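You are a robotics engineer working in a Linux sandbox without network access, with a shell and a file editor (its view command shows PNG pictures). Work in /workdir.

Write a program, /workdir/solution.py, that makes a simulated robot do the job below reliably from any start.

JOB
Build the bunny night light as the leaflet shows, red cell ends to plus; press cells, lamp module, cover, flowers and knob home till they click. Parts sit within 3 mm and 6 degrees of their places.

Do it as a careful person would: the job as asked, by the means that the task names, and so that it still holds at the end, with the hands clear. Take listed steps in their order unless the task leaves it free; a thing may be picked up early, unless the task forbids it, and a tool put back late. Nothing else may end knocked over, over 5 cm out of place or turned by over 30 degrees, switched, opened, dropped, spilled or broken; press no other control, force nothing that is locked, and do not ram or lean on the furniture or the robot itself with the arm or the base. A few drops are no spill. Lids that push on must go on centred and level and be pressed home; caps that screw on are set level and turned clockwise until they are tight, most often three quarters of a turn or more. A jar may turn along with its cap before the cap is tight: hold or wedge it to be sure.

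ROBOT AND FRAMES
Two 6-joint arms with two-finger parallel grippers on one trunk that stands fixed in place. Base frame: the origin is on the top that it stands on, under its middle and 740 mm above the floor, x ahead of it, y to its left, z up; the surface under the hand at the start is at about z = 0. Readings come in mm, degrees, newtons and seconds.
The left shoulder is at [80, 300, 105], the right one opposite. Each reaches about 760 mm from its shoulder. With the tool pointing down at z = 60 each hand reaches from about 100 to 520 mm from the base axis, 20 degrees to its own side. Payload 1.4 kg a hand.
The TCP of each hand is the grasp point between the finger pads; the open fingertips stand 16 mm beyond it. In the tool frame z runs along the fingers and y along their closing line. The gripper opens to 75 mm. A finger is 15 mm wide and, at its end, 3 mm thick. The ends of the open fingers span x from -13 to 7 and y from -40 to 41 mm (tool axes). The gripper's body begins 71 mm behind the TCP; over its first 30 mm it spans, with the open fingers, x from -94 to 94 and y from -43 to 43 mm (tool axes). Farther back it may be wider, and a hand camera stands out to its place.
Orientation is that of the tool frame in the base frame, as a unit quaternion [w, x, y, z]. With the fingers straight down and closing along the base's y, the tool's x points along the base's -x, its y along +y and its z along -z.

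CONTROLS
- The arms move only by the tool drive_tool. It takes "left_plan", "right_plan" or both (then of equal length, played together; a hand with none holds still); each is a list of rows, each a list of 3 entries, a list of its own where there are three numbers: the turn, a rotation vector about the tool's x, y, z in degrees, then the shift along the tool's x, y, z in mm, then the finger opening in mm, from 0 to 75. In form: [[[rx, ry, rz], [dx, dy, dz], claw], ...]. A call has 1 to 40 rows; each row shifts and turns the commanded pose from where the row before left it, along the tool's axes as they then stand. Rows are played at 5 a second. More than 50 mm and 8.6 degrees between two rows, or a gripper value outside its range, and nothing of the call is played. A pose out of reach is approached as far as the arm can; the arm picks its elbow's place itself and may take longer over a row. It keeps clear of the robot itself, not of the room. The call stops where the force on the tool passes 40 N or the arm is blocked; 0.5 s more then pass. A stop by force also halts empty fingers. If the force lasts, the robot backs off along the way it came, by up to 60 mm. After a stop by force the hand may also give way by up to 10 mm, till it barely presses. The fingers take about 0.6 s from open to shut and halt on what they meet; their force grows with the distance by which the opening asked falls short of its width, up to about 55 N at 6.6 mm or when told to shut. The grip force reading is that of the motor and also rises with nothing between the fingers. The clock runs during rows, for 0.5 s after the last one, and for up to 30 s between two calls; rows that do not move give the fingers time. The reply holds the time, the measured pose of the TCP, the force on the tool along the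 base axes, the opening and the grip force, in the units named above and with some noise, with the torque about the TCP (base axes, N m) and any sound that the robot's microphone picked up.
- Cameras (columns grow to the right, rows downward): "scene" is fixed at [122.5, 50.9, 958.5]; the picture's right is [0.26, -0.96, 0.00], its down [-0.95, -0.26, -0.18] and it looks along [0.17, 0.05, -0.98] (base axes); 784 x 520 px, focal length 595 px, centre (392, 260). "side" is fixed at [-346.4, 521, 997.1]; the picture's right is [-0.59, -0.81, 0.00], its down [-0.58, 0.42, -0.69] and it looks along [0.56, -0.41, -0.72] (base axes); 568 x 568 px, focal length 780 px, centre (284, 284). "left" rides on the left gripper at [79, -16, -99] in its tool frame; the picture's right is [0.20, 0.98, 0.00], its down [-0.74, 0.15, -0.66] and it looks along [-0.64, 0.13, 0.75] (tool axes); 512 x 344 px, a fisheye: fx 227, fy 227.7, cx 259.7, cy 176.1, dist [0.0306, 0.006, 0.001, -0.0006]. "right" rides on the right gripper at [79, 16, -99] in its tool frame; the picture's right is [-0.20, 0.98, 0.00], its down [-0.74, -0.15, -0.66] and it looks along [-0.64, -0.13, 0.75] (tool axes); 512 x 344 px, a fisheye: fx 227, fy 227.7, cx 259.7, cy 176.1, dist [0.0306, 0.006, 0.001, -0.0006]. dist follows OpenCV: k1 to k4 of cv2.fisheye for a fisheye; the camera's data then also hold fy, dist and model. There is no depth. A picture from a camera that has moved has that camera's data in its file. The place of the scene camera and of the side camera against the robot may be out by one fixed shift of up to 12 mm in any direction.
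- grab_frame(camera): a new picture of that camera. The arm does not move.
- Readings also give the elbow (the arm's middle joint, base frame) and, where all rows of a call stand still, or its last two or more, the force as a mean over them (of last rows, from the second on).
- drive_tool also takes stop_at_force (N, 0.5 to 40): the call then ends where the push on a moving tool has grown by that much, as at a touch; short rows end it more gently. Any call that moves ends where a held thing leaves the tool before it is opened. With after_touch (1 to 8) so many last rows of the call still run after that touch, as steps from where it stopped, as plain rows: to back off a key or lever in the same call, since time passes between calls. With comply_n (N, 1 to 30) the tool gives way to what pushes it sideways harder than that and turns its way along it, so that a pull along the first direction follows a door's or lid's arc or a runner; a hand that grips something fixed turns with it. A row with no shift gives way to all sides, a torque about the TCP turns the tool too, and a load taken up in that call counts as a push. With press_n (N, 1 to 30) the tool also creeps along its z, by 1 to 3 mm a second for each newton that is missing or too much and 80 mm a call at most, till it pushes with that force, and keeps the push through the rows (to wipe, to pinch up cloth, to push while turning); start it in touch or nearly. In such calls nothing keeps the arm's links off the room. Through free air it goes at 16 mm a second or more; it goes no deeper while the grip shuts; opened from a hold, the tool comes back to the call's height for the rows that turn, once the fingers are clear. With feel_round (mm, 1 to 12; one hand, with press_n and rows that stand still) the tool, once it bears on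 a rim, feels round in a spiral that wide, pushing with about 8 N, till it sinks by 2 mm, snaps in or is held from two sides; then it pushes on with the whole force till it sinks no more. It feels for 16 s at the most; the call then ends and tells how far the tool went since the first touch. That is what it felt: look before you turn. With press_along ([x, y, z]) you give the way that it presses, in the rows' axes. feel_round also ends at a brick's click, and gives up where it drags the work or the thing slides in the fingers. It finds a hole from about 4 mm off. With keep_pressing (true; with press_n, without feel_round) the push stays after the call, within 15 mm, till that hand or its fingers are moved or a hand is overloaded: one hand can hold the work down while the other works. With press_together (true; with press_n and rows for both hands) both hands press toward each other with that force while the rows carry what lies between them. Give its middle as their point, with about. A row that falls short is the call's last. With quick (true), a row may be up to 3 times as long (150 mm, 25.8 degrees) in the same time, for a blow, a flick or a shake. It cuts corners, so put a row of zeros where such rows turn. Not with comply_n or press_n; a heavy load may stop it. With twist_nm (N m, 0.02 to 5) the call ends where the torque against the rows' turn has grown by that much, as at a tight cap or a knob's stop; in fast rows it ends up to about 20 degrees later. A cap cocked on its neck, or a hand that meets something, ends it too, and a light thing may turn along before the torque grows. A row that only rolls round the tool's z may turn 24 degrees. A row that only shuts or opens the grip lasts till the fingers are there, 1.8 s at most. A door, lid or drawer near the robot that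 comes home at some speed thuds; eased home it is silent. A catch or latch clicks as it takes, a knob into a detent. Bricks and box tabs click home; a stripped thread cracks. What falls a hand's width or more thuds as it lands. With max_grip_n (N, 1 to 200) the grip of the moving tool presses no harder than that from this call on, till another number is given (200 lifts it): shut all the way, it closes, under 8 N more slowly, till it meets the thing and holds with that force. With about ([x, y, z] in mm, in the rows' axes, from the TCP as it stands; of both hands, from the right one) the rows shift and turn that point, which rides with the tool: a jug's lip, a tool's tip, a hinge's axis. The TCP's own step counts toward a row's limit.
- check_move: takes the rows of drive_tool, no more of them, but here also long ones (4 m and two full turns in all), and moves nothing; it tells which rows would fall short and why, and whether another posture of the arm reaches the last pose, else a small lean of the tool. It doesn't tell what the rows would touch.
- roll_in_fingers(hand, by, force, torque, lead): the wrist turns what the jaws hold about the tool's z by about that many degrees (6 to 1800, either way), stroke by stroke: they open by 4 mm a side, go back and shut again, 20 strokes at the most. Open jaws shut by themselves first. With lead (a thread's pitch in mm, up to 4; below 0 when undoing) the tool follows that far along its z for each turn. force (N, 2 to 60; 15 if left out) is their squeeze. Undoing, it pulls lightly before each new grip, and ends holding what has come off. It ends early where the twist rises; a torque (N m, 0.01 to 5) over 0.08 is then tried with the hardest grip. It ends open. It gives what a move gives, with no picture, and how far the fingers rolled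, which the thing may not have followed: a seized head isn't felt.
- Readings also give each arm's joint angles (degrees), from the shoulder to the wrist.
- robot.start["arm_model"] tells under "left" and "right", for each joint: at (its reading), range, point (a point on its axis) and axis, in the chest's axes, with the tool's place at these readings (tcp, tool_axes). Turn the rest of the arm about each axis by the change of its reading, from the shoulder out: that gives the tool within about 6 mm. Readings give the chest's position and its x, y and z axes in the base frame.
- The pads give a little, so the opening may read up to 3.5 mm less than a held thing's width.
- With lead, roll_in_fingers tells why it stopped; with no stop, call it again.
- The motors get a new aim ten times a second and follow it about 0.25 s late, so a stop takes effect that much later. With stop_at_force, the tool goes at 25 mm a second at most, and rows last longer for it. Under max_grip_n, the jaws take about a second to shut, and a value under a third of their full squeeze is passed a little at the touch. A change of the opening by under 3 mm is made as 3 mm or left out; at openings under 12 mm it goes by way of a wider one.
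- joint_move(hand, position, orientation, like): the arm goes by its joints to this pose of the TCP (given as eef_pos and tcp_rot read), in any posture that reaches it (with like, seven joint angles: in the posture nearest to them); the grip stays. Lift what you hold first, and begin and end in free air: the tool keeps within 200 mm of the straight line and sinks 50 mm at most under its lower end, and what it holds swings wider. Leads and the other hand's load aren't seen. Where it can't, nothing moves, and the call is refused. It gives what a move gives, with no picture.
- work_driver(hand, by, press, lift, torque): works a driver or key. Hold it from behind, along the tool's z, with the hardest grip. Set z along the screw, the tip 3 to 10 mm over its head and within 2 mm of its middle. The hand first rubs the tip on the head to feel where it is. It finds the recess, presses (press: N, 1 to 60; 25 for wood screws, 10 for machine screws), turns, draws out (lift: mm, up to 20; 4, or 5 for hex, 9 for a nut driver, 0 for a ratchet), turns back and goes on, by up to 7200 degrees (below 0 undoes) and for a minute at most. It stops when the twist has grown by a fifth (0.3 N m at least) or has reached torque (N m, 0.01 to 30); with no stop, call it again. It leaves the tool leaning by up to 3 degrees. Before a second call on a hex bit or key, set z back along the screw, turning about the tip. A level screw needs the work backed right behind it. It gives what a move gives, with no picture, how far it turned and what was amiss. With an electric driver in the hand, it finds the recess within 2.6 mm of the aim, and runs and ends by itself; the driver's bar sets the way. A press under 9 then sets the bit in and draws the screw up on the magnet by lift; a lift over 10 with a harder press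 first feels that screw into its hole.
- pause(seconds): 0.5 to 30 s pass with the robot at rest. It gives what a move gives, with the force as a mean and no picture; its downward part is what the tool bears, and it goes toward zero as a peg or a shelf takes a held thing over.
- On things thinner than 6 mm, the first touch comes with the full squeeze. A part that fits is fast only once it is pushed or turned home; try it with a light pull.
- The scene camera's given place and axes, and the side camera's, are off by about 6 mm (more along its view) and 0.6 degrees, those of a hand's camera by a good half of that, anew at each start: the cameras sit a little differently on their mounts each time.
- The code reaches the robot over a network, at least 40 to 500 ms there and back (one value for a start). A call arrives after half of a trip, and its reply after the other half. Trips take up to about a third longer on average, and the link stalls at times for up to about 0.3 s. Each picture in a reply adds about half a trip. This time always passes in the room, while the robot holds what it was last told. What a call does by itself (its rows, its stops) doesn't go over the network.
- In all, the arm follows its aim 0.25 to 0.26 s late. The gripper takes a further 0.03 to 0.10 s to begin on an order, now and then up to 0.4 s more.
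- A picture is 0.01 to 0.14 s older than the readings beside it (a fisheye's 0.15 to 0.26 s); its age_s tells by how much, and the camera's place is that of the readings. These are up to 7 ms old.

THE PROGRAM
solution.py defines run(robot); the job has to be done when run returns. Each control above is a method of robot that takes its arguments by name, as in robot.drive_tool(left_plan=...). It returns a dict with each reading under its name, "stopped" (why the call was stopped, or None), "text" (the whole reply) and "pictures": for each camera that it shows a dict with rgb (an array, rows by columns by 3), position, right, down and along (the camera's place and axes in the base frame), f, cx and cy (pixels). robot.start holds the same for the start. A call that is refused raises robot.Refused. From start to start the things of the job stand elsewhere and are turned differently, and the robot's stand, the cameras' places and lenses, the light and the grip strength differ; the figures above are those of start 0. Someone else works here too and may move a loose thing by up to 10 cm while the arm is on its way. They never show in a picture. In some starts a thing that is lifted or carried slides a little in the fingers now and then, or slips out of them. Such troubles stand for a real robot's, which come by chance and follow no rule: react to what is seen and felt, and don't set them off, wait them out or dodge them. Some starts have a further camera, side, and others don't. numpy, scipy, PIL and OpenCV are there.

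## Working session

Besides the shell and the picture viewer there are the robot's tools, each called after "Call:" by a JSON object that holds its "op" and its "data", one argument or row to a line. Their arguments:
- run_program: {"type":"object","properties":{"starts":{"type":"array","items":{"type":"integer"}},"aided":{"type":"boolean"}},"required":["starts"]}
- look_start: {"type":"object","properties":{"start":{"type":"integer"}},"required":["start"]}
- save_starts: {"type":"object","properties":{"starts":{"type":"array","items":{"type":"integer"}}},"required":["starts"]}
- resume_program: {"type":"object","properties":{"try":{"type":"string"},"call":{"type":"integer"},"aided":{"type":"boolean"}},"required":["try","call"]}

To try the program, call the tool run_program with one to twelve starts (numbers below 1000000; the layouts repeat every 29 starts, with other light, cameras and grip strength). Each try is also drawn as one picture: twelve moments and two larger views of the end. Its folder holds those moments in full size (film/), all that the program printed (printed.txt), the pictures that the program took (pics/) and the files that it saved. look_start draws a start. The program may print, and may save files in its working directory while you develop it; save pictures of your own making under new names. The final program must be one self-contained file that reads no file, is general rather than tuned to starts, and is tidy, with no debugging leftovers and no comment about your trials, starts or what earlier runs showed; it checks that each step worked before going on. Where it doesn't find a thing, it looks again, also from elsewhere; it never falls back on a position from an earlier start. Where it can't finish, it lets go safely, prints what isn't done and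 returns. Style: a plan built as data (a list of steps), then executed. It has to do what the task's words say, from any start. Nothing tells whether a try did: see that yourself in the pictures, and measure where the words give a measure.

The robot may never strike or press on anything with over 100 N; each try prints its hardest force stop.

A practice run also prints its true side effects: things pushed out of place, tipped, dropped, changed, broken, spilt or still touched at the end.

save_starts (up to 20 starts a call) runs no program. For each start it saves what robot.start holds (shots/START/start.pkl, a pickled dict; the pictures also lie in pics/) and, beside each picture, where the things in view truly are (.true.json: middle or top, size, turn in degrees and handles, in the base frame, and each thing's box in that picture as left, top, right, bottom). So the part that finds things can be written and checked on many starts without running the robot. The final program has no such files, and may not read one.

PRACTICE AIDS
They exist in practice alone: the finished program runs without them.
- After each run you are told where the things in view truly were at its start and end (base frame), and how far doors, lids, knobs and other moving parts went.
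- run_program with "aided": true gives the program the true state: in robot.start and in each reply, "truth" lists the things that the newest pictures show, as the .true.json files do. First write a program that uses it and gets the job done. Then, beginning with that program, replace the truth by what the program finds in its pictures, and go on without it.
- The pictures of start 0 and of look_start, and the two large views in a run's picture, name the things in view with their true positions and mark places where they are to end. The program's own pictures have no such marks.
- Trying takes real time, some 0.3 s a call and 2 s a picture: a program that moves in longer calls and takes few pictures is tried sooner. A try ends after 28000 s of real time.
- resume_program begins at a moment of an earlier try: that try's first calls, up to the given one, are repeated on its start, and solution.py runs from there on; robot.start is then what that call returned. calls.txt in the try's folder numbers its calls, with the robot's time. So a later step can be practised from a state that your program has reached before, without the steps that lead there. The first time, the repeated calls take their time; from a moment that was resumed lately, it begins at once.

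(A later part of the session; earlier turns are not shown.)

```bash
cd /workdir && cat src/c_vision.py src/d_chain.py
```

```text
# ----------------------------------------------------------------------------
# Vision: shapes are drawn into pictures and their edges fitted to the real ones.
# ----------------------------------------------------------------------------

VEIL = 70.0  # added to a colour, it makes the camera's response to shade about proportional
SHADE = 0.35  # light and shade can change the step in brightness at an edge by this much


class Body:
    """A shape at the pose T; the last fit saw the part `seen` of its `edges`."""

    def __init__(self, shape, T):
        self.shape, self.T, self.prior = shape, T, T
        self.seen, self.edges = 0.0, 0

    @property
    def merit(self):
        return self.seen * (self.seen * self.edges) ** 0.2

    def correct(self, d):
        self.T = nudge(self.T, d)


class View:
    """A picture with its lens, and the pose T of its camera."""

    def __init__(self, picture):
        u, _, vt = np.linalg.svd(np.c_[picture["right"], picture["down"], picture["along"]])
        self.T = self.prior = self.given = pose(picture["position"], u @ vt)
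        self.f = np.array([picture["f"], picture.get("fy", picture["f"])], float)
        self.centre = np.array([picture["cx"], picture["cy"]], float)
        self.dist = np.array(picture["dist"], float) if picture.get("model") == "fisheye" else None
        self.rgb = balanced(picture["rgb"])
        self.tones = tone(cv2.GaussianBlur(self.rgb, (0, 0), 0.8)).astype(np.float32)
        self.size = np.array(self.rgb.shape[1::-1])
        self.spacing = 2.0 if self.dist is None else 3.0  # pixels between the points of an edge
        self.screens = []  # (shape, pose in the camera's frame) of what stands in the way
        self.terms = {}  # how the camera's pose follows from the belief

    def bend(self, angle):
        return angle * np.polyval(np.r_[self.dist[::-1], 1.0], angle ** 2)

    def project(self, points, T=None):
        T = self.T if T is None else T
        p = (np.asarray(points, float) - T[:3, 3]) @ T[:3, :3]
        if self.dist is None:
            return p[..., :2] / np.maximum(p[..., 2:], 1e-6) * self.f + self.centre
        r = np.maximum(np.hypot(p[..., 0], p[..., 1]), 1e-9)
        return p[..., :2] * (self.bend(np.arctan2(r, p[..., 2])) / r)[..., None] * self.f + self.centre

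    def rays(self, pixels):
        m = (np.asarray(pixels, float) - self.centre) / self.f
        r = np.maximum(np.linalg.norm(m, axis=-1, keepdims=True), 1e-9)
        angle = np.arctan(r)
        if self.dist is not None:
            angle = r
            for _ in range(5):
                angle = angle * r / self.bend(angle)
        return np.concatenate([m / r * np.sin(angle), np.cos(angle)], -1) @ self.T[:3, :3].T

    def on_level(self, pixels, z):
        """Where the rays through these pixels meet the height z."""
        rays, eye = self.rays(pixels), self.T[:3, 3]
        return eye + rays * ((z - eye[2]) / np.minimum(rays[..., 2], -1e-6))[..., None]

    def shows(self, pixels, margin=3):
        inside = ((pixels > margin) & (pixels < self.size - 1 - margin)).all(-1)
        if self.dist is not None:
            inside &= np.linalg.norm(pixels - self.centre, axis=-1) < 0.485 * self.size[0] - margin
        return inside

    def screened(self):
        """An image of a quarter of the size: 1 where something stands in the way."""
        pixels = np.dstack(np.meshgrid(*(np.arange(0, n, 4) for n in self.size)))
        return np.float32(self.cast([], pixels.reshape(-1, 2))[1] >= 0).reshape(pixels.shape[:2])

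    def cast(self, bodies, pixels):
        """For each pixel: the depth, the body (-1: none) and its shaded colour (NaN: unknown)."""
        rays = self.rays(pixels)
        depth, owner, colour = np.full(len(rays), np.inf), np.full(len(rays), -1), np.full((len(rays), 3), np.nan)
        for k, body in enumerate(list(bodies) + [Body(shape, self.T @ T) for shape, T in self.screens]):
            R = body.T[:3, :3]
            d, which, normal = body.shape.cast(apply(inv(body.T), self.T[:3, 3]), rays @ R)
            hit = d < depth
            palette = np.array([solid[3] or (np.nan,) * 3 for solid in body.shape.solids], float)
            depth[hit], owner[hit] = d[hit], k
            light = 0.66 + 0.34 * np.maximum(normal[hit] @ R[2], -0.3)
            if body.shape.plain:
                light[:] = 0.9
            colour[hit] = (palette[which[hit]] + VEIL) * light[:, None] - VEIL
        return depth, owner, colour


def balanced(rgb):
    """The picture as floats, with the colour cast taken out and the grey table top at a set brightness."""
    image = np.asarray(rgb, np.float32)[..., :3]
    few = image[::4, ::4].reshape(-1, 3)
    few = few[(few.min(1) > 45) & (few.max(1) < 245)]
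    if len(few) < 50:
        return image
    chroma = np.log(few[:, ::2] / few[:, 1:2])
    grey = np.zeros(2)
    for width in (0.16, 0.1, 0.06, 0.04, 0.04):
        weight = np.exp(-0.5 * ((chroma - grey) ** 2).sum(1) / width ** 2) + 1e-9
        grey = weight @ chroma / weight.sum()
    order = np.argsort(few[:, 1])
    level = few[order, 1][np.searchsorted(np.cumsum(weight[order]), weight.sum() / 2)]
    gain = np.clip(140 / level, 0.8, 1.3) * np.exp([-grey[0], 0, -grey[1]])
    return image * gain.astype(np.float32)


def sample(image, pixels, how=cv2.INTER_LINEAR):
    flat = np.asarray(pixels, np.float32).reshape(-1, 2)
    padded = np.zeros((-(-len(flat) // 1024) * 1024 or 1024, 2), np.float32)
    padded[:len(flat)] = flat
    values = cv2.remap(image, padded.reshape(-1, 1024, 2), None, how, borderMode=cv2.BORDER_REPLICATE)
    return values.reshape(len(padded), -1)[:len(flat)].reshape(*pixels.shape[:-1], -1)


def tone(rgb):
    """Log brightness and two colour contrasts, which shade hardly changes."""
    r, g, b = np.moveaxis(np.log(np.maximum(rgb, 0) + VEIL), -1, 0)
    return np.stack([(r + g + b) / 2, 2.7 * (r - g), 2.7 * (g - b)], -1)


def unlike(seen, due):
    """How badly two tones agree (about 1 for plainly different things), forgiving light and shade."""
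    light, u, v = np.moveaxis(seen - due, -1, 0)
    vivid = np.hypot(due[..., 1], due[..., 2])
    paler = (u * due[..., 1] + v * due[..., 2]) / (vivid + 1e-6)
    return (light / 0.8) ** 2 + (paler / (0.32 + 0.45 * vivid)) ** 2 + (u * u + v * v - paler ** 2) / (0.32 + 0.15 * vivid) ** 2


class Edges:
    """The edges that a body should show in a view, with the tones on both of their sides."""

    def __init__(self, view, body, bodies, spacing=3.0, side=1.3):
        eye = view.T[:3, 3]
        points, tangents, solid = body.shape.outline(apply(inv(body.T), eye), spacing / view.f[0])
        world = apply(body.T, points)
        pixels = view.project(world)
        keep = view.shows(pixels, 5) & np.array([s[3] is not None for s in body.shape.solids])[solid]
        points, world, pixels = points[keep], world[keep], pixels[keep]
        run = unit(view.project(world + 0.05 * tangents[keep] @ body.T[:3, :3].T) - pixels)
        normal = np.c_[run[:, 1], -run[:, 0]]
        cast = view.cast(bodies, np.vstack([pixels, pixels - side * normal, pixels + side * normal]))
        depth, owner, colour = (c.reshape(3, len(pixels), *c.shape[1:]) for c in cast)
        tones, known = tone(colour[1:]), ~np.isnan(colour[1:, :, 0])
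        keep = (depth[0] > np.linalg.norm(world - eye, axis=1) - 0.6) & (known | (owner[1:] < 0)).all(0)
        keep &= (owner[1:] == list(bodies).index(body)).any(0)
        keep &= ~known.all(0) | (np.linalg.norm(tones[1] - tones[0], axis=1) > 0.15)
        self.view, self.body = view, body
        self.points, self.normal, self.tones = points[keep], normal[keep], tones[:, keep]

    def pixels(self, T=None, camera=None):
        return self.view.project(apply(self.body.T if T is None else T, self.points), camera)

    def likeness(self, before, after):
        """How much the tones on both sides, given as (edge, try, 3), look like those of each edge."""
        step, want = after - before, (self.tones[1] - self.tones[0])[:, None]
        want = unit(np.clip(step, want - (SHADE, 0, 0), want + (SHADE, 0, 0)))
        size = np.linalg.norm(step, axis=-1)
        agree = np.nan_to_num((step * want).sum(-1) / (size + 1e-6), nan=0.8).clip(0, 1) ** 2
        wrong = sum(np.nan_to_num(unlike(seen, due[:, None])) for seen, due in zip((before, after), self.tones))
        return agree * size / (size + 0.12) / (1 + wrong)

    def scan(self, nudges, pivot, most=160, side=1.6):
        """How well the picture shows the body after each of these small nudges about the pivot."""
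        some = copy.copy(self)
        every = slice(None, None, len(self.points) // most + 1)
        some.tones, normal = self.tones[:, every], self.normal[every, None]
        world = apply(self.body.T, self.points[every])
        slopes = np.concatenate([np.broadcast_to(np.eye(3), (len(world), 3, 3)),
                                 np.radians(np.cross(np.eye(3), (world - pivot)[:, None]))], 1)
        scores = []
        for batch in np.array_split(nudges, len(nudges) // 1000 + 1):
            pixels = self.view.project(world[:, None] + batch @ slopes)
            sides = (sample(self.view.tones, pixels + s * normal) for s in (-side, side))
            scores.append(np.where(self.view.shows(pixels), some.likeness(*sides), 0.05).mean(0))
        return np.concatenate(scores)

    def match(self, reach):
        """Find each edge along its normal, within `reach` pixels: sets where it was found and how surely."""
        steps = np.arange(-np.ceil(reach) - 2, np.ceil(reach) + 2.1, 0.5)
        start = self.pixels()
        across, along = start[:, None] + steps[:, None] * self.normal[:, None], self.normal[:, None, ::-1] * (1, -1)
        rgb = np.mean([sample(self.view.rgb, across + k * self.view.spacing / 3 * along, cv2.INTER_CUBIC) for k in (-1, 0, 1)], 0)
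        slope = np.linalg.norm(rgb[:, 4:-2] - rgb[:, 2:-4], axis=-1)
        quality = self.likeness(tone(rgb[:, :-6]), tone(rgb[:, 6:]))
        steps, rows = steps[4:-4], np.arange(len(start))
        low, mid, high = slope[:, :-2], slope[:, 1:-1], slope[:, 2:]
        score = ((mid >= low) & (mid > high)) * quality[:, 1:-1] * mid / (mid + 10.0)
        best = (score * np.exp(-0.5 * (steps / reach) ** 2)).argmax(1)
        low, mid, high = low[rows, best], mid[rows, best], high[rows, best]
        offset = steps[best] + 0.25 * ((high - low) / np.maximum(2 * mid - low - high, 1e-6)).clip(-1, 1)
        self.found, self.weight = start + offset[:, None] * self.normal, score[rows, best]

    def error(self, T=None, camera=None):
        return ((self.pixels(T, camera) - self.found) * self.normal).sum(1)


def fit(view, bodies, targets, free, spread, reach=(6, 4, 3, 2, 1.5)):
    """Move what is free (the view, or bodies) till the targets' edges lie on the picture.

    `spread` is the covariance of the free poses about their priors. Sets how much of each target was seen, and
    returns the information that the picture holds about the free poses."""
    stiff, nudges = np.linalg.inv(spread), np.eye(6) * 0.02
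    for k, width in enumerate(reach):
        if k % 2 == 0 or k == len(reach) - 1:
            sets = [e for e in (Edges(view, b, bodies, view.spacing) for b in targets) if len(e.points)]
        slopes = []
        for e in sets:
            e.match(width)
            error, J = e.error(), np.zeros((len(e.points), len(stiff)))
            for x, moved in ((e.body, e.error), (view, lambda T: e.error(camera=T))):
                if x in free:
                    J[:, 6 * free.index(x):][:, :6] = np.array([moved(nudge(x.T, d)) - error for d in nudges]).T / 0.02
            slopes.append(J)
        for scale in (0.7, 0.4, 0.25):
            information, pull = 0 * stiff, stiff @ np.concatenate([gap(x.prior, x.T) for x in free])
            for e, J in zip(sets, slopes):
                error = e.error()
                weight = e.weight / (1 + (error / (scale * width)) ** 2) ** 2 / max(0.5, 0.25 * width) ** 2
                information, pull = information + (J.T * weight) @ J, pull + J.T @ (weight * error)
            for x, d in zip(free, np.linalg.solve(stiff + information, -pull).reshape(-1, 6)):
                x.T = nudge(x.T, d)
    for body in targets:
        good = [(e.weight > 0.05) & (np.abs(e.error()) < 1.0) for e in sets if e.body is body]
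        body.edges = sum(map(len, good))
        body.seen = sum(g.sum() for g in good) / max(body.edges, 1)
    return information


def likeliest(sets, spread, pivot, draws=2000):
    """The nudge about the pivot, drawn from this covariance, with which the edges lie best on the picture."""
    random, root = np.random.default_rng(0), np.linalg.cholesky(spread + 1e-6 * np.eye(6))
    share = unit([len(e.points) ** 0.25 for e in sets]) ** 2
    best = np.zeros((1, 6))
    for width, side, count, keep in ((1.0, 3.0, draws, 12), (0.3, 2.2, 900, 6), (0.1, 1.6, 500, 1)):
        tries = np.vstack([best, best[np.arange(count) % len(best)] + width * random.normal(size=(count, 6))])
        scores = sum(w * e.scan(tries @ root.T, pivot, int(12 + 110 * w), side) for w, e in zip(share, sets))
        best = tries[np.argsort(-scores * np.exp(-0.015 * (tries ** 2).sum(1)))[:keep]]
    return root @ best[0]


class Belief:
    """One Gaussian over small corrections, six numbers each, to the poses of things, arms and cameras."""

    def __init__(self):
        self.owners, self.P = [], np.zeros((0, 0))

    def loosen(self, owner, spread, keep=1.0):
        """Keep only this part of what is known about the owner, and add a spread to it."""
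        if owner not in self.owners:
            self.owners.append(owner)
            self.P = np.pad(self.P, (0, 6))
        k = slice(6 * self.owners.index(owner), 6 * self.owners.index(owner) + 6)
        self.P[k] *= keep
        self.P[:, k] *= keep
        self.P[k, k] += np.diag(np.square(spread))

    def link(self, sums):
        """The matrix that gives some poses' corrections, each a sum {owner: factor} of those kept here."""
        return np.block([[terms.get(owner, np.zeros((6, 6))) for owner in self.owners] for terms in sums])

    def spread(self, link):
        return link @ self.P @ link.T

    def learn(self, link, change, information):
        """Take in a fit that moved the linked poses by `change`."""
        spread = self.spread(link)
        gain = np.linalg.solve(spread, link @ self.P).T
        self.P -= gain @ (spread - np.linalg.inv(np.linalg.inv(spread) + information)) @ gain.T
        self.P = (self.P + self.P.T) / 2
        for owner, d in zip(self.owners, (gain @ change).reshape(-1, 6)):
            owner.correct(d)


# ----------------------------------------------------------------------------
# Kinematics, from the robot's own model of its arms.
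# ----------------------------------------------------------------------------

JOINTS = [0, 1, 3, 4, 5, 6]  # the readings of the six joints that move
DOWN = turn(y=180)  # the tool with its fingers straight down


class Chain:
    """Forward and inverse kinematics of one arm; both take whole arrays of postures or poses."""

    def __init__(self, start, side):
        model, chest = start["arm_model"][side], np.array(start["chest position"])
        self.home, self.range = np.array(model["at"])[JOINTS], np.array(model["range"])[JOINTS]
        self.points, self.axes = np.array(model["point"])[JOINTS] + chest, unit(model["axis"])[JOINTS]
        self.skews = np.cross(np.eye(3), self.axes[:, None])
        u, _, vt = np.linalg.svd(np.array(model["tool_axes"]).T)
        self.tool = pose(np.array(model["tcp"]) + chest, u @ vt)

    def frames(self, q):
        """The tool's pose, a point on each joint's axis, and these axes."""
        angles = np.radians(np.asarray(q, float) - self.home)[..., None, None]
        T, points, axes = np.eye(4), [], []
        for k, (point, axis, skew) in enumerate(zip(self.points, self.axes, self.skews)):
            R = np.eye(3) + np.sin(angles[..., k, :, :]) * skew + (1 - np.cos(angles[..., k, :, :])) * skew @ skew
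            step = np.zeros(R.shape[:-2] + (4, 4))
            step[..., :3, :3], step[..., :3, 3], step[..., 3, 3] = R, point - R @ point, 1
            T = T @ step
            points.append(T[..., :3, :3] @ point + T[..., :3, 3])
            axes.append(T[..., :3, :3] @ axis)
        return T @ self.tool, np.stack(points, -2), np.stack(axes, -2)

    def forward(self, q):
        """The tool's pose, and its Jacobian (mm and degrees for each degree)."""
        T, points, axes = self.frames(q)
        J = np.concatenate([np.radians(np.cross(axes, T[..., None, :3, 3] - points)), axes], -1)
        return T, np.swapaxes(J, -1, -2)

    def roughly(self, T):
        """A first guess at the posture for a tool pose."""
        q = np.zeros(T.shape[:-2] + (6,)) + self.home
        wrist = T[..., :2, 3] - 100 * T[..., :2, 2] - self.points[0, :2]
        q[..., 0] = np.degrees(np.arctan2(wrist[..., 1], wrist[..., 0]))
        q[..., 5] = wrap(q[..., 0] - np.degrees(np.arctan2(-T[..., 0, 1], T[..., 1, 1])))
        return q

    def inverse(self, T, q):
        """The posture near q for a tool pose; NaN where there is none."""
        weight = np.array([1, 1, 1, 3.5, 3.5, 3.5])
        for _ in range(24):
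            now, J = self.forward(q)
            twist = np.cross(now[..., :3, :3], T[..., :3, :3], axis=-2).sum(-1) / 2
            error = np.concatenate([T[..., :3, 3] - now[..., :3, 3], np.degrees(twist)], -1) * weight
            if np.abs(error).max() < 0.003:
                break
            Jt = np.swapaxes(J, -1, -2) * weight
            step = np.linalg.solve(Jt @ np.swapaxes(Jt, -1, -2) + 0.01 * np.eye(6), Jt @ error[..., None])[..., 0]
            q = q + step / np.maximum(np.abs(step).max(-1, keepdims=True) / 20, 1)
        return np.where(np.abs(error).max(-1, keepdims=True) < 0.1, q, np.nan)

    def nearest(self, T, q, margin=3.0):
        """The posture near q, within the joints' ranges, that has the tool at T's place and leans least from T."""
        weight = np.array([1, 1, 1, 0.3, 0.3, 0.3])
        low, high = (self.range + (margin, -margin)).T
        q = np.clip(q, low, high)
        for _ in range(25):
            now, J = self.forward(q)
            J, error = J * weight[:, None], gap(now, T) * weight
            for _ in range(3):
                step = np.linalg.solve(J.T @ J + 0.002 * np.eye(6), J.T @ error)
                J = J * ~(((q <= low) & (step < 0)) | ((q >= high) & (step > 0)))
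            q = np.clip(q + step / max(np.abs(step).max() / 10, 1), low, high)
            if np.abs(step).max() < 0.002:
                break
        return q

    def margin(self, q):
        """How far the posture is from the nearest end of a joint."""
        return np.nan_to_num(np.minimum(q - self.range[:, 0], self.range[:, 1] - q).min(-1), nan=-180.0)
```

```bash
cd /workdir && cat src/e_arm.py src/f_bench.py
```

```text
# ----------------------------------------------------------------------------
# Arms. Poses given to and by an arm are true ones; postures are as the motors read them.
# ----------------------------------------------------------------------------

PALM = box(np.linspace(-94, 105, 11), np.linspace(-65, 65, 7), (-71, -130))


@functools.lru_cache
def finger_points(opening):
    """Points all along the edges of the fingers."""
    ends = Shape(finger_solids(opening)).ends
    return np.unique(np.linspace(ends[:, 0], ends[:, 1], 9).reshape(-1, 3).round(1), axis=0)


class Setback(Exception):
    """A step did not work out this time."""


class Offsets:
    """Six numbers by which readings are off."""

    def __init__(self, belief, spread):
        self.value = np.zeros(6)
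        belief.loosen(self, spread)

    def correct(self, d):
        self.value = self.value + d


class Arm:
    SLACK = np.array([0.3, 0.85, -0.65, 0.5, 0.4, 0.4])  # degrees by which friction lets each joint lag
    SHAKE = np.outer([1.6, -1.45, 1.3, -1.15, 1.0, -0.85, 0.7, -0.5, 0.0], SLACK)  # a dying shake
    STIFFNESS = np.array([1.4, 1.4, 1.4, 0.175, 0.175, 0.175])  # N m for each degree of lag
    DRIFT = np.array([0.8, 0.8, 1.3, 0.25, 0.25, 0.2])  # the part of the tool's error that changes with the posture

    def __init__(self, robot, side, belief):
        self.robot, self.side, self.belief = robot, side, belief
        self.chain = Chain(robot.start, side)
        self.offsets = Offsets(belief, [0.4, 0.45, 0.3, 3.0, 1.8, 2.6])
        self.sag, self.drift = Offsets(belief, [1.5, 1.5, 1.2, 0.3, 0.35, 0.3]), Offsets(belief, self.DRIFT)
        self.sag.correct([0, 0, 0, 0, -0.8, 0])
        self.start_slopes = self.chain.forward(self.chain.home)[1] * np.c_[[1, 1, 1, 0, 0, 0]]
        self.q, self.clicks = self.chain.home, 0
        self.load, self.grip = None, None  # the thing that it holds, and that thing's pose in the tool's frame
        self.note(robot.start)
        self.aim, self.opening = self.read, 75.0
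        self.mount, self.calibrated = inv(self.read) @ View(robot.start["pictures"][side]).T, False

    def hear(self, reply):
        self.clicks += any(sound in reply["text"] for sound in ("snap", "click"))

    def note(self, reply):
        """Take in the readings of a reply."""
        before = self.q
        self.read = pose(reply[self.side + "_eef_pos"], from_quaternion(reply[self.side + "_tcp_rot"]))
        self.q = self.chain.nearest(self.read, np.array(reply[self.side + "_joint angles"])[JOINTS], -5)
        self.width = reply[self.side + "_opening"]
        self.hear(reply)
        keep = np.exp(-(np.abs(self.q - before).max() + 0.3) / 40)
        self.drift.value = self.drift.value * keep
        self.belief.loosen(self.drift, self.DRIFT * np.sqrt(1 - keep ** 2), keep)

    @property
    def bias(self):
        """The tool's error beside the joints' offsets; the readings are zeroed in the starting posture."""
        return self.sag.value + self.drift.value - self.start_slopes @ self.offsets.value

    def pose_at(self, q):
        return nudge(self.chain.forward(q + self.offsets.value)[0], self.bias)

    @property
    def T(self):
        return self.pose_at(self.q)

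    def exact(self, T, near=None):
        """The postures for these tool poses, whatever the joints' ranges."""
        near = self.chain.roughly(T) if near is None else near
        return self.chain.inverse(nudge(T, -self.bias), near + self.offsets.value) - self.offsets.value

    def posture(self, T, near=None):
        """The posture that brings the tool to T, or as near to it as the joints allow."""
        q = self.exact(T, near)
        if self.chain.margin(q) < 3:
            q = self.chain.roughly(T) if near is None else near
            for _ in range(3):
                q = self.chain.nearest(nudge(self.chain.forward(q)[0], gap(self.pose_at(q), T)), q)
        return q

    def hull(self):
        """Rough solids of the whole arm."""
        T, joints, _ = self.chain.frames(self.q)
        cube = box((-42, 42), (-42, 42), (-42, 42))
        ends = [joints[0] * (1, 1, 0), *joints[1:4], apply(T, (0, 0, -110))]
        return [np.vstack([a + cube, b + cube]) for a, b in zip(ends, ends[1:])] + [
            apply(T, points) for points in (box((-94, 100), (-65, 65), (-70, -130)), box((-50, 6), (-60, 60), (16, -70)))]

    def view(self, picture=None):
        """A picture of the hand camera, with the fingers screened off."""
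        if picture is None:
            reply = self.robot.grab_frame(camera=self.side)
            self.hear(reply)
            picture = reply["pictures"][self.side]
        if not self.calibrated and not self.load:
            self.find_fingers(picture)
        view = View(picture)
        view.T = view.prior = self.T @ self.mount
        hand = [points for points, _ in finger_solids(self.width)] + [box((-70, 6), (-65, 65), (-45, -100))]
        view.screens = [(Shape([(points, None) for points in hand]), inv(self.mount))]
        T, J = self.chain.forward(self.q + self.offsets.value)
        to_lens = lever(T[:3, :3] @ self.mount[:3, 3])
        view.terms = {self.offsets: to_lens @ (J - self.start_slopes), self.sag: to_lens, self.drift: to_lens}
        self.belief.loosen(self.drift, [0.2, 0.2, 0.2, 0.08, 0.08, 0.08])
        return view

    def find_fingers(self, picture):
        """Work out from the empty fingers in a picture how the camera sits on the hand."""
        view, fingers = View(picture), Body(Shape(finger_solids(self.width), plain=True), DOWN)
        view.T = view.prior = DOWN @ self.mount
        axes = np.kron(np.eye(2), view.T[:3, :3])
        spread = axes @ np.diag([2.0, 2.0, 6.0, 0.35, 0.35, 0.35]) ** 2 @ axes.T
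        view.T = nudge(view.T, -likeliest([Edges(view, fingers, [fingers])], spread, view.T[:3, 3], 5000))
        fit(view, [fingers], [fingers], [view], spread, (4, 4, 3, 2, 2, 1.5, 1.5))
        if fingers.seen > 0.62:
            self.mount, self.calibrated = inv(DOWN) @ view.T, True

    def drive(self, poses, **options):
        """Command these poses as the motors read them; raises a Setback where that is cut short or the load is lost."""
        moves = [inv(a) @ b for a, b in zip([self.aim] + poses, poses)]
        rows = [[rotvec(D).tolist(), D[:3, 3].tolist(), float(self.opening)] for D in moves]
        reply = self.robot.drive_tool(**{self.side + "_plan": rows}, **options)
        self.note(reply)
        self.aim = self.read if reply["stopped"] or "out of reach" in reply["text"] else poses[-1]
        if self.load and not self.opening and ("left the tool" in reply["text"] or self.width < 5):
            name, self.load = self.load.name, None
            raise Setback("the %s slipped out of the fingers" % name)
        if self.aim is self.read:
            raise Setback("the %s arm fell short (%s)" % (self.side, reply["stopped"] or "out of reach"))

    def play(self, postures, step=40.0):
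        """Command these postures, one after another, in rows of at most `step` mm."""
        poses, last = [self.aim], self.chain.nearest(self.aim, self.q, -5)
        for q in postures:
            for count in itertools.count(int(np.abs(q - last).max() / 12) + 1):
                way = self.chain.forward(np.linspace(last, q, count + 1))[0]
                if all(norm(d[:3]) < step and norm(d[3:]) < 8 for d in map(gap, way, way[1:])):
                    break
            poses, last = poses + list(way[1:]), q
        for k in range(1, len(poses), 40):
            self.drive(poses[k:k + 40])

    def fingers(self, opening, **options):
        self.opening = opening
        self.drive([self.aim] * 2, **options)

    def line(self, T, step=12.0):
        """Postures along the straight way from the tool's present pose to T."""
        start, way = self.T, [self.q]
        d = gap(start, T)
        n = int(max(norm(d[:3]) / step, norm(d[3:]) / 5)) + 1
        for k in range(n):
            way.append(self.posture(nudge(start, d * (k + 1) / n), way[-1]))
        return way[1:]

    def trembling(self, postures):
        """The same way with a tremble on it, which keeps friction from pulling the tool aside."""
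        return [q + (-1) ** k * 1.1 * self.SLACK for k, q in enumerate(postures)]

    def settle(self, T, within, tries=3, way=None, free=True):
        """Come to rest at T: a dying shake leaves each joint in the middle of its slack.

        Only where the tool is sure to be free does the miss that remains tell how the arm sags."""
        way = way or self.line(T)
        q = self.posture(T, way[-1])
        for _ in range(tries):
            self.play(way + list(q + self.SHAKE))
            way, self.aim = [], nudge(self.aim, 0.5 * free * gap(self.aim, self.read))
            if not free or norm(gap(self.pose_at(q), self.T)[:3] * (1, 1, 0.4)) < within:
                break

    def pushing(self, T, force):
        """The posture to command so that the soft joints, with the tool held at T, push down with this force."""
        q = self.posture(T, self.q)
        J = self.chain.forward(q + self.offsets.value)[1]
        return q - np.degrees(J[2]) * force / 1000 / self.STIFFNESS

    def outer(self):
        """Points all round the hand and its load, in the tool's frame."""
        points = [PALM, finger_points(75.0)]
        return np.vstack(points + [apply(self.grip, self.load.shape.points)] if self.load else points)


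# ----------------------------------------------------------------------------
# Finding things: their look from above is swept over the picture of the table.
# ----------------------------------------------------------------------------

AREA = np.array([[-60.0, -560.0], [720.0, 560.0]])  # the corners of the part of the table that matters


class Thing(Body):
    def __init__(self, kind):
        super().__init__(None, np.eye(4))
        self.kind, self.name, self.solids = kind, kind.name, []
        self.add(kind.solids, np.eye(4))

    def add(self, solids, T):
        """Make these solids, at the pose T in its own frame, a part of the thing."""
        self.solids = self.solids + [(apply(T, points), colour) for points, colour in solids]
        self.shape = Shape(self.solids, self.kind.plain)
        self.outer = self.shape.points[ConvexHull(self.shape.points).vertices]
        self.middle = (self.outer.min(0) + self.outer.max(0)) / 2
        self.radius = np.linalg.norm(self.outer - self.middle, axis=1).max()

    @property
    def sighted(self):
        return self.edges >= 12 and self.seen > self.kind.enough

    @property
    def hidden(self):
        return self.edges < max(15, self.radius)

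    @property
    def top(self):
        return apply(self.T, self.outer)[:, 2].max()

    def off(self, T):
        """How far, on average, the thing's outer points are from where they would be at the pose T."""
        if not self.kind.period:
            T = T @ turn(z=yaw_of(inv(T) @ self.T))
        return float(np.linalg.norm(apply(T, self.outer) - apply(self.T, self.outer), axis=1).mean())

    def covers(self, places, margin=0.0):
        """Whether these places lie under the thing."""
        sides = ConvexHull(apply(self.T, self.outer)[:, :2]).equations
        return (places[..., :2] @ sides[:, :2].T + sides[:, 2]).max(-1) < margin


def grown(mask, cells):
    disc = cv2.getStructuringElement(cv2.MORPH_ELLIPSE, (2 * cells + 1,) * 2)
    return cv2.dilate(mask.astype(np.uint8), disc) > 0


def grain(image):
    """How strongly an image changes at each place, and twice the direction in which it does, as a complex number."""
    slope = np.gradient(np.atleast_3d(image), axis=0) + 1j * np.gradient(np.atleast_3d(image), axis=1)
    return (slope ** 2).sum(-1)


def guesses(view, thing, rest, level, others, count):
    """The poses, each `rest` turned and shifted, that best show the thing's colours and outline among the others."""
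    radius = np.linalg.norm(apply(rest, thing.outer)[:, :2], axis=1).max()
    cell = float(np.clip(radius / 13, 1.5, 4))
    n = int(radius / cell) + 6
    heights, which = thing.shape.from_above(rest, np.dstack(np.mgrid[-n:n + 1, -n:n + 1] * cell))
    grid = np.dstack(np.mgrid[60:AREA[1, 0]:cell, AREA[0, 1]:AREA[1, 1]:cell])
    tones = cv2.GaussianBlur(view.tones, (0, 0), max(0.3, 0.3 * cell * view.f[0] / view.T[2, 3]))
    explained = np.zeros(tones.shape[:2], np.uint8)
    for other in others:
        for pixel in Edges(view, other, others).pixels():
            cv2.circle(explained, pixel.round().astype(int).tolist(), 4, 1, -1)

    def at_height_of(mask):
        pixels = view.project(np.dstack([grid, np.full(grid.shape[:2], level + np.median(heights[mask]))]))
        shown = view.shows(pixels) & (sample(view.screened, pixels / 4)[..., 0] < 0.5)
        return sample(tones, pixels), shown, sample(explained, pixels, cv2.INTER_NEAREST)[..., 0] == 0

    def swept(image, kernel, yaw):
        kernel = cv2.warpAffine(np.float32(kernel), cv2.getRotationMatrix2D((n, n), yaw, 1), kernel.shape)
        return cv2.filter2D(np.float32(image), -1, kernel, borderType=cv2.BORDER_CONSTANT)

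    layers = []
    for colour in sorted({solid[3] for solid in thing.shape.solids}):
        mask = np.isin(which, [k for k, solid in enumerate(thing.shape.solids) if solid[3] == colour])
        if mask.sum() >= 6:
            seen, shown, _ = at_height_of(mask)
            around = grown(mask, 4) & ~grown(mask, 1)
            like = np.exp(-3 * unlike(seen, tone(np.array(colour, float)))) * shown
            layers.append((like, mask / mask.sum() - 0.5 * around / around.sum(), mask.sum() ** 0.25))
    seen, shown, new = at_height_of(grown(which < 0, 1) & (which >= 0))
    edges, rim = grain(seen) * shown * new, grain(cv2.GaussianBlur(np.float32(which >= 0), (0, 0), 0.8))
    edges, rim = edges / (np.abs(edges) + 0.04 ** 2), rim / np.abs(rim).sum()

    period = thing.kind.period if tilt_of(rest) < 1 else 360
    yaws = np.linspace(0, period, int(period * np.radians(radius / cell) / 3) + 1, endpoint=False)
    scores = []
    for yaw in yaws:
        turned = rim * np.exp(2j * np.radians(yaw))
        outline = swept(edges.real, turned.real, yaw) + swept(edges.imag, turned.imag, yaw)
        colours = sum(w * np.log(np.maximum(swept(like, kernel, yaw), 0) + 0.03) for like, kernel, w in layers)
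        scores.append(np.exp(colours / sum(w for _, _, w in layers)) * (np.maximum(outline, 0) + 0.1))
    scores, found = np.array(scores), []
    for other in others:
        if (other.kind in BOARDS) == (thing.kind in BOARDS):
            scores *= ~other.covers(grid, 4)
    for _ in range(count):
        k, i, j = np.unravel_index(scores.argmax(), scores.shape)
        found.append((shift(*grid[i, j], level) @ turn(z=yaws[k]) @ rest, scores[k, i, j]))
        alike = np.abs(wrap(yaws - yaws[k], period or 360)) < 40
        scores[alike] *= np.linalg.norm(grid - grid[i, j], axis=-1) > 0.7 * radius
    return found


# ----------------------------------------------------------------------------
# The bench: where everything stands, kept up to date from the pictures.
# ----------------------------------------------------------------------------

SAME = np.eye(6)
FLAT = np.array([3.0, 3.0, 0.15, 0.1, 0.1, 7.0])  # the doubt about a thing that has been spotted on level ground
VAGUE = np.array([40.0, 40.0, 0.15, 0.1, 0.1, 4.0])  # about a tall one
ASKEW = np.array([4.0, 4.0, 3.0, 8.0, 8.0, 8.0])  # and about one that may lean


class Bench:
    def __init__(self, robot):
        self.robot, self.belief, self.standing = robot, Belief(), []
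        self.arms = {side: Arm(robot, side, self.belief) for side in ("left", "right")}
        self.cameras = {name: Offsets(self.belief, [9, 9, 10, 0.5, 0.5, 0.5])
                        for name in ("scene", "side") if name in robot.start["pictures"]}
        for side, arm in self.arms.items():
            arm.find_fingers(robot.start["pictures"][side])

    def stand(self, thing, T, spread):
        """From now on the thing stands at T, give or take this spread."""
        thing.T = T
        self.belief.loosen(thing, spread, keep=0)
        if thing not in self.standing:
            self.standing.append(thing)

    def all(self, kind):
        return [thing for thing in self.standing if thing.kind is kind]

    def levels(self, places):
        """The height of the table or board at each place."""
        boards = self.all(MAT) + self.all(TRAY)
        return BOARD * np.any([board.covers(places) for board in boards] + [np.zeros(places.shape[:-1], bool)], 0)

    def overview(self, camera):
        """Take a picture with a fixed camera, and update that camera and the things in view from it."""
        view = View(self.robot.grab_frame(camera=camera)["pictures"][camera])
        view.T = view.prior = nudge(view.T, self.cameras[camera].value)
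        view.screens = [(Shape([(points, None) for points in arm.hull()]), inv(view.T)) for arm in self.arms.values()]
        view.terms = {self.cameras[camera]: SAME}
        self.register(view)
        return view

    def look(self, arm):
        """Take a picture with the hand's camera, and update the arm, its grip and the things in view from it."""
        view = arm.view()
        if arm.load:
            self.check_grip(arm, view)
            view.screens.append((Shape([(points, None) for points, _ in arm.load.solids]), inv(arm.mount) @ arm.grip))
        self.register(view)
        return view

    def check_grip(self, arm, view):
        """See whether the load has slid or turned between the pads."""
        part, axes, outcomes = arm.load, np.kron(np.eye(2), arm.T[:3, :3]), []
        part.prior = arm.T @ arm.grip
        from_pads = lever(part.prior[:3, :3] @ -np.array(part.kind.pinch, float)) @ axes
        for spread, favour in (([0.5, 0.2, 0.4, 0.3, 0.5, 0.5], 1.25), ([2.0, 0.3, 4.0, 0.5, 3.0, 1.5], 1.0)):
            spread, part.T = from_pads @ np.diag(spread) ** 2 @ from_pads.T, part.prior
            edges = Edges(view, part, [part], view.spacing)
            if len(edges.points) >= 12:
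                part.T = nudge(part.T, likeliest([edges], spread, part.T[:3, 3], 1000))
                fit(view, [part], [part], [part], spread, (2, 1.5, 1.5))
                if part.sighted:
                    outcomes.append((part.merit * favour, part.T))
        if outcomes:
            part.T = max(outcomes, key=lambda outcome: outcome[0])[1]
            if part.off(part.prior) > 1.0:
                arm.grip = inv(arm.T) @ part.T

    def register(self, view):
        """Fit the camera and all that stands in its view to the picture, and learn from that."""
        for thing in self.standing:
            thing.prior, thing.seen, thing.edges = thing.T, 0.0, 0
            self.belief.loosen(thing, [0.1, 0.1, 0.01, 0.003, 0.003, 0.05])
        sets = [Edges(view, thing, self.standing, 2 * view.spacing) for thing in self.standing if thing.kind is not LEAFLET]
        sets = sorted((e for e in sets if len(e.points) >= 6), key=lambda e: -len(e.points))
        if not sets:
            return
        shown, eye = [e.body for e in sets], view.T[:3, 3]
        spread = self.belief.spread(self.belief.link([view.terms] + [{thing: SAME} for thing in shown]))
        relative = np.c_[-SAME, lever(eye - shown[0].T[:3, 3])]
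        doubt = 2 * relative @ spread[:12, :12] @ relative.T + np.diag([1.5, 1.5, 1.0, 0.2, 0.2, 0.2]) ** 2
        view.T = nudge(view.T, -likeliest(sets, doubt, eye, int(np.clip(25 * np.trace(doubt[:3, :3]), 500, 5000))))
        fit(view, self.standing, shown, [view] + shown, spread, (4, 3, 2))
        for thing in shown:
            if not thing.sighted:
                thing.T = thing.prior
        self.learn(view, [thing for thing in shown if thing.sighted])

    def learn(self, view, things):
        """Finish the fit of the camera and these things, and take it into the belief."""
        if not things:
            view.T = view.prior
            return
        link = self.belief.link([view.terms] + [{thing: SAME} for thing in things])
        information = fit(view, self.standing, things, [view] + things, self.belief.spread(link), (2, 1.5))
        change = np.concatenate([gap(x.prior, x.T) for x in [view] + things])
        for thing in things:
            thing.T = thing.prior
        self.belief.learn(link, change, information)
        for x in [view] + self.standing:
            x.prior = x.T

    def footings(self, view, thing, T):
        """The ways in which a thing that was spotted at T may stand there, as (pose, spread, favour)."""
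        if thing.kind in BOARDS + (LEAFLET,):
            return [(T, FLAT if thing.kind in BOARDS else VAGUE, 1.0)]
        foot = apply(T, thing.outer)
        low, sight = foot[:, 2].min(), apply(T, thing.middle) - view.T[:3, 3]
        levels, flat = np.unique(self.levels(foot)), pose(T[:3, 3] - UP * (T[2, 3] - low)) @ turn(z=yaw_of(T))
        ways = [(level, flat, FLAT, 1.0) if tilt_of(T) < 35 else (level, T, ASKEW, 1.0) for level in levels]
        if len(levels) > 1 and thing.kind is not BASE:
            ways.append((levels.mean() if tilt_of(T) < 1 else levels[0], T, ASKEW, 0.93))
        return [(pose(sight / sight[2] * (level - low)) @ T, spread, favour) for level, T, spread, favour in ways]

    def tryout(self, view, thing, T, spread):
        """Fit the thing, which is about at T, to the picture; gives the pose that the camera has in that fit."""
        bodies = [other for other in self.standing if other is not thing] + [thing]
        joint = np.zeros((12, 12))
        joint[:6, :6] = self.belief.spread(self.belief.link([view.terms]))
        about_middle = lever(T[:3, :3] @ -thing.middle)
        joint[6:, 6:] = about_middle @ np.diag(spread) ** 2 @ about_middle.T
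        thing.T, thing.prior, thing.seen, thing.edges = T, T, 0.0, 0
        edges = Edges(view, thing, bodies, view.spacing)
        if len(edges.points) >= 12:
            thing.T = nudge(T, likeliest([edges], joint[6:, 6:], T[:3, 3], 1500))
            fit(view, bodies, [thing], [view, thing], joint, (3, 2, 1.5))
        camera, view.T = view.T, view.prior
        return camera

    def choose(self, thing, view, starts, least=0.0):
        """Stand the thing where it fits best, from one of these (pose, spread, favour), if that beats the least merit."""
        before, best = (thing.T, thing.seen, thing.edges), None
        for start, spread, favour in starts:
            camera = self.tryout(view, thing, start, spread)
            if thing.sighted and thing.seen > 0.5 and thing.merit * favour > least:
                least, best = thing.merit * favour, (start, spread, thing.T, camera)
        thing.T, thing.seen, thing.edges = before
        if best:
            start, spread, T, view.T = best
            self.stand(thing, start, spread * (8, 8, 1, 1, 1, 2))
            thing.prior, thing.T = start, T
            if thing.kind is not LEAFLET:
                self.learn(view, [thing])
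            view.T = view.prior
        return best is not None

    def find(self, thing, view, rests=(np.eye(4),)):
        """Search the whole picture for the thing, and stand it where it is; tells whether it was there."""
        others = [other for other in self.standing if other is not thing]
        level = 0 if thing.kind in BOARDS + (LEAFLET,) else BOARD / 2
        spotted = sorted((g for rest in rests for g in guesses(view, thing, rest, level, others, 4)), key=lambda g: -g[1])
        starts = [[], []]
        for T, score in spotted[:5]:
            if score > 0.02:
                ways = self.footings(view, thing, T)
                starts[int(score < 0.6 * spotted[0][1])] += [(T, spread, favour * score ** 0.3) for T, spread, favour in ways]
        return any(self.choose(thing, view, some) for some in starts)
```

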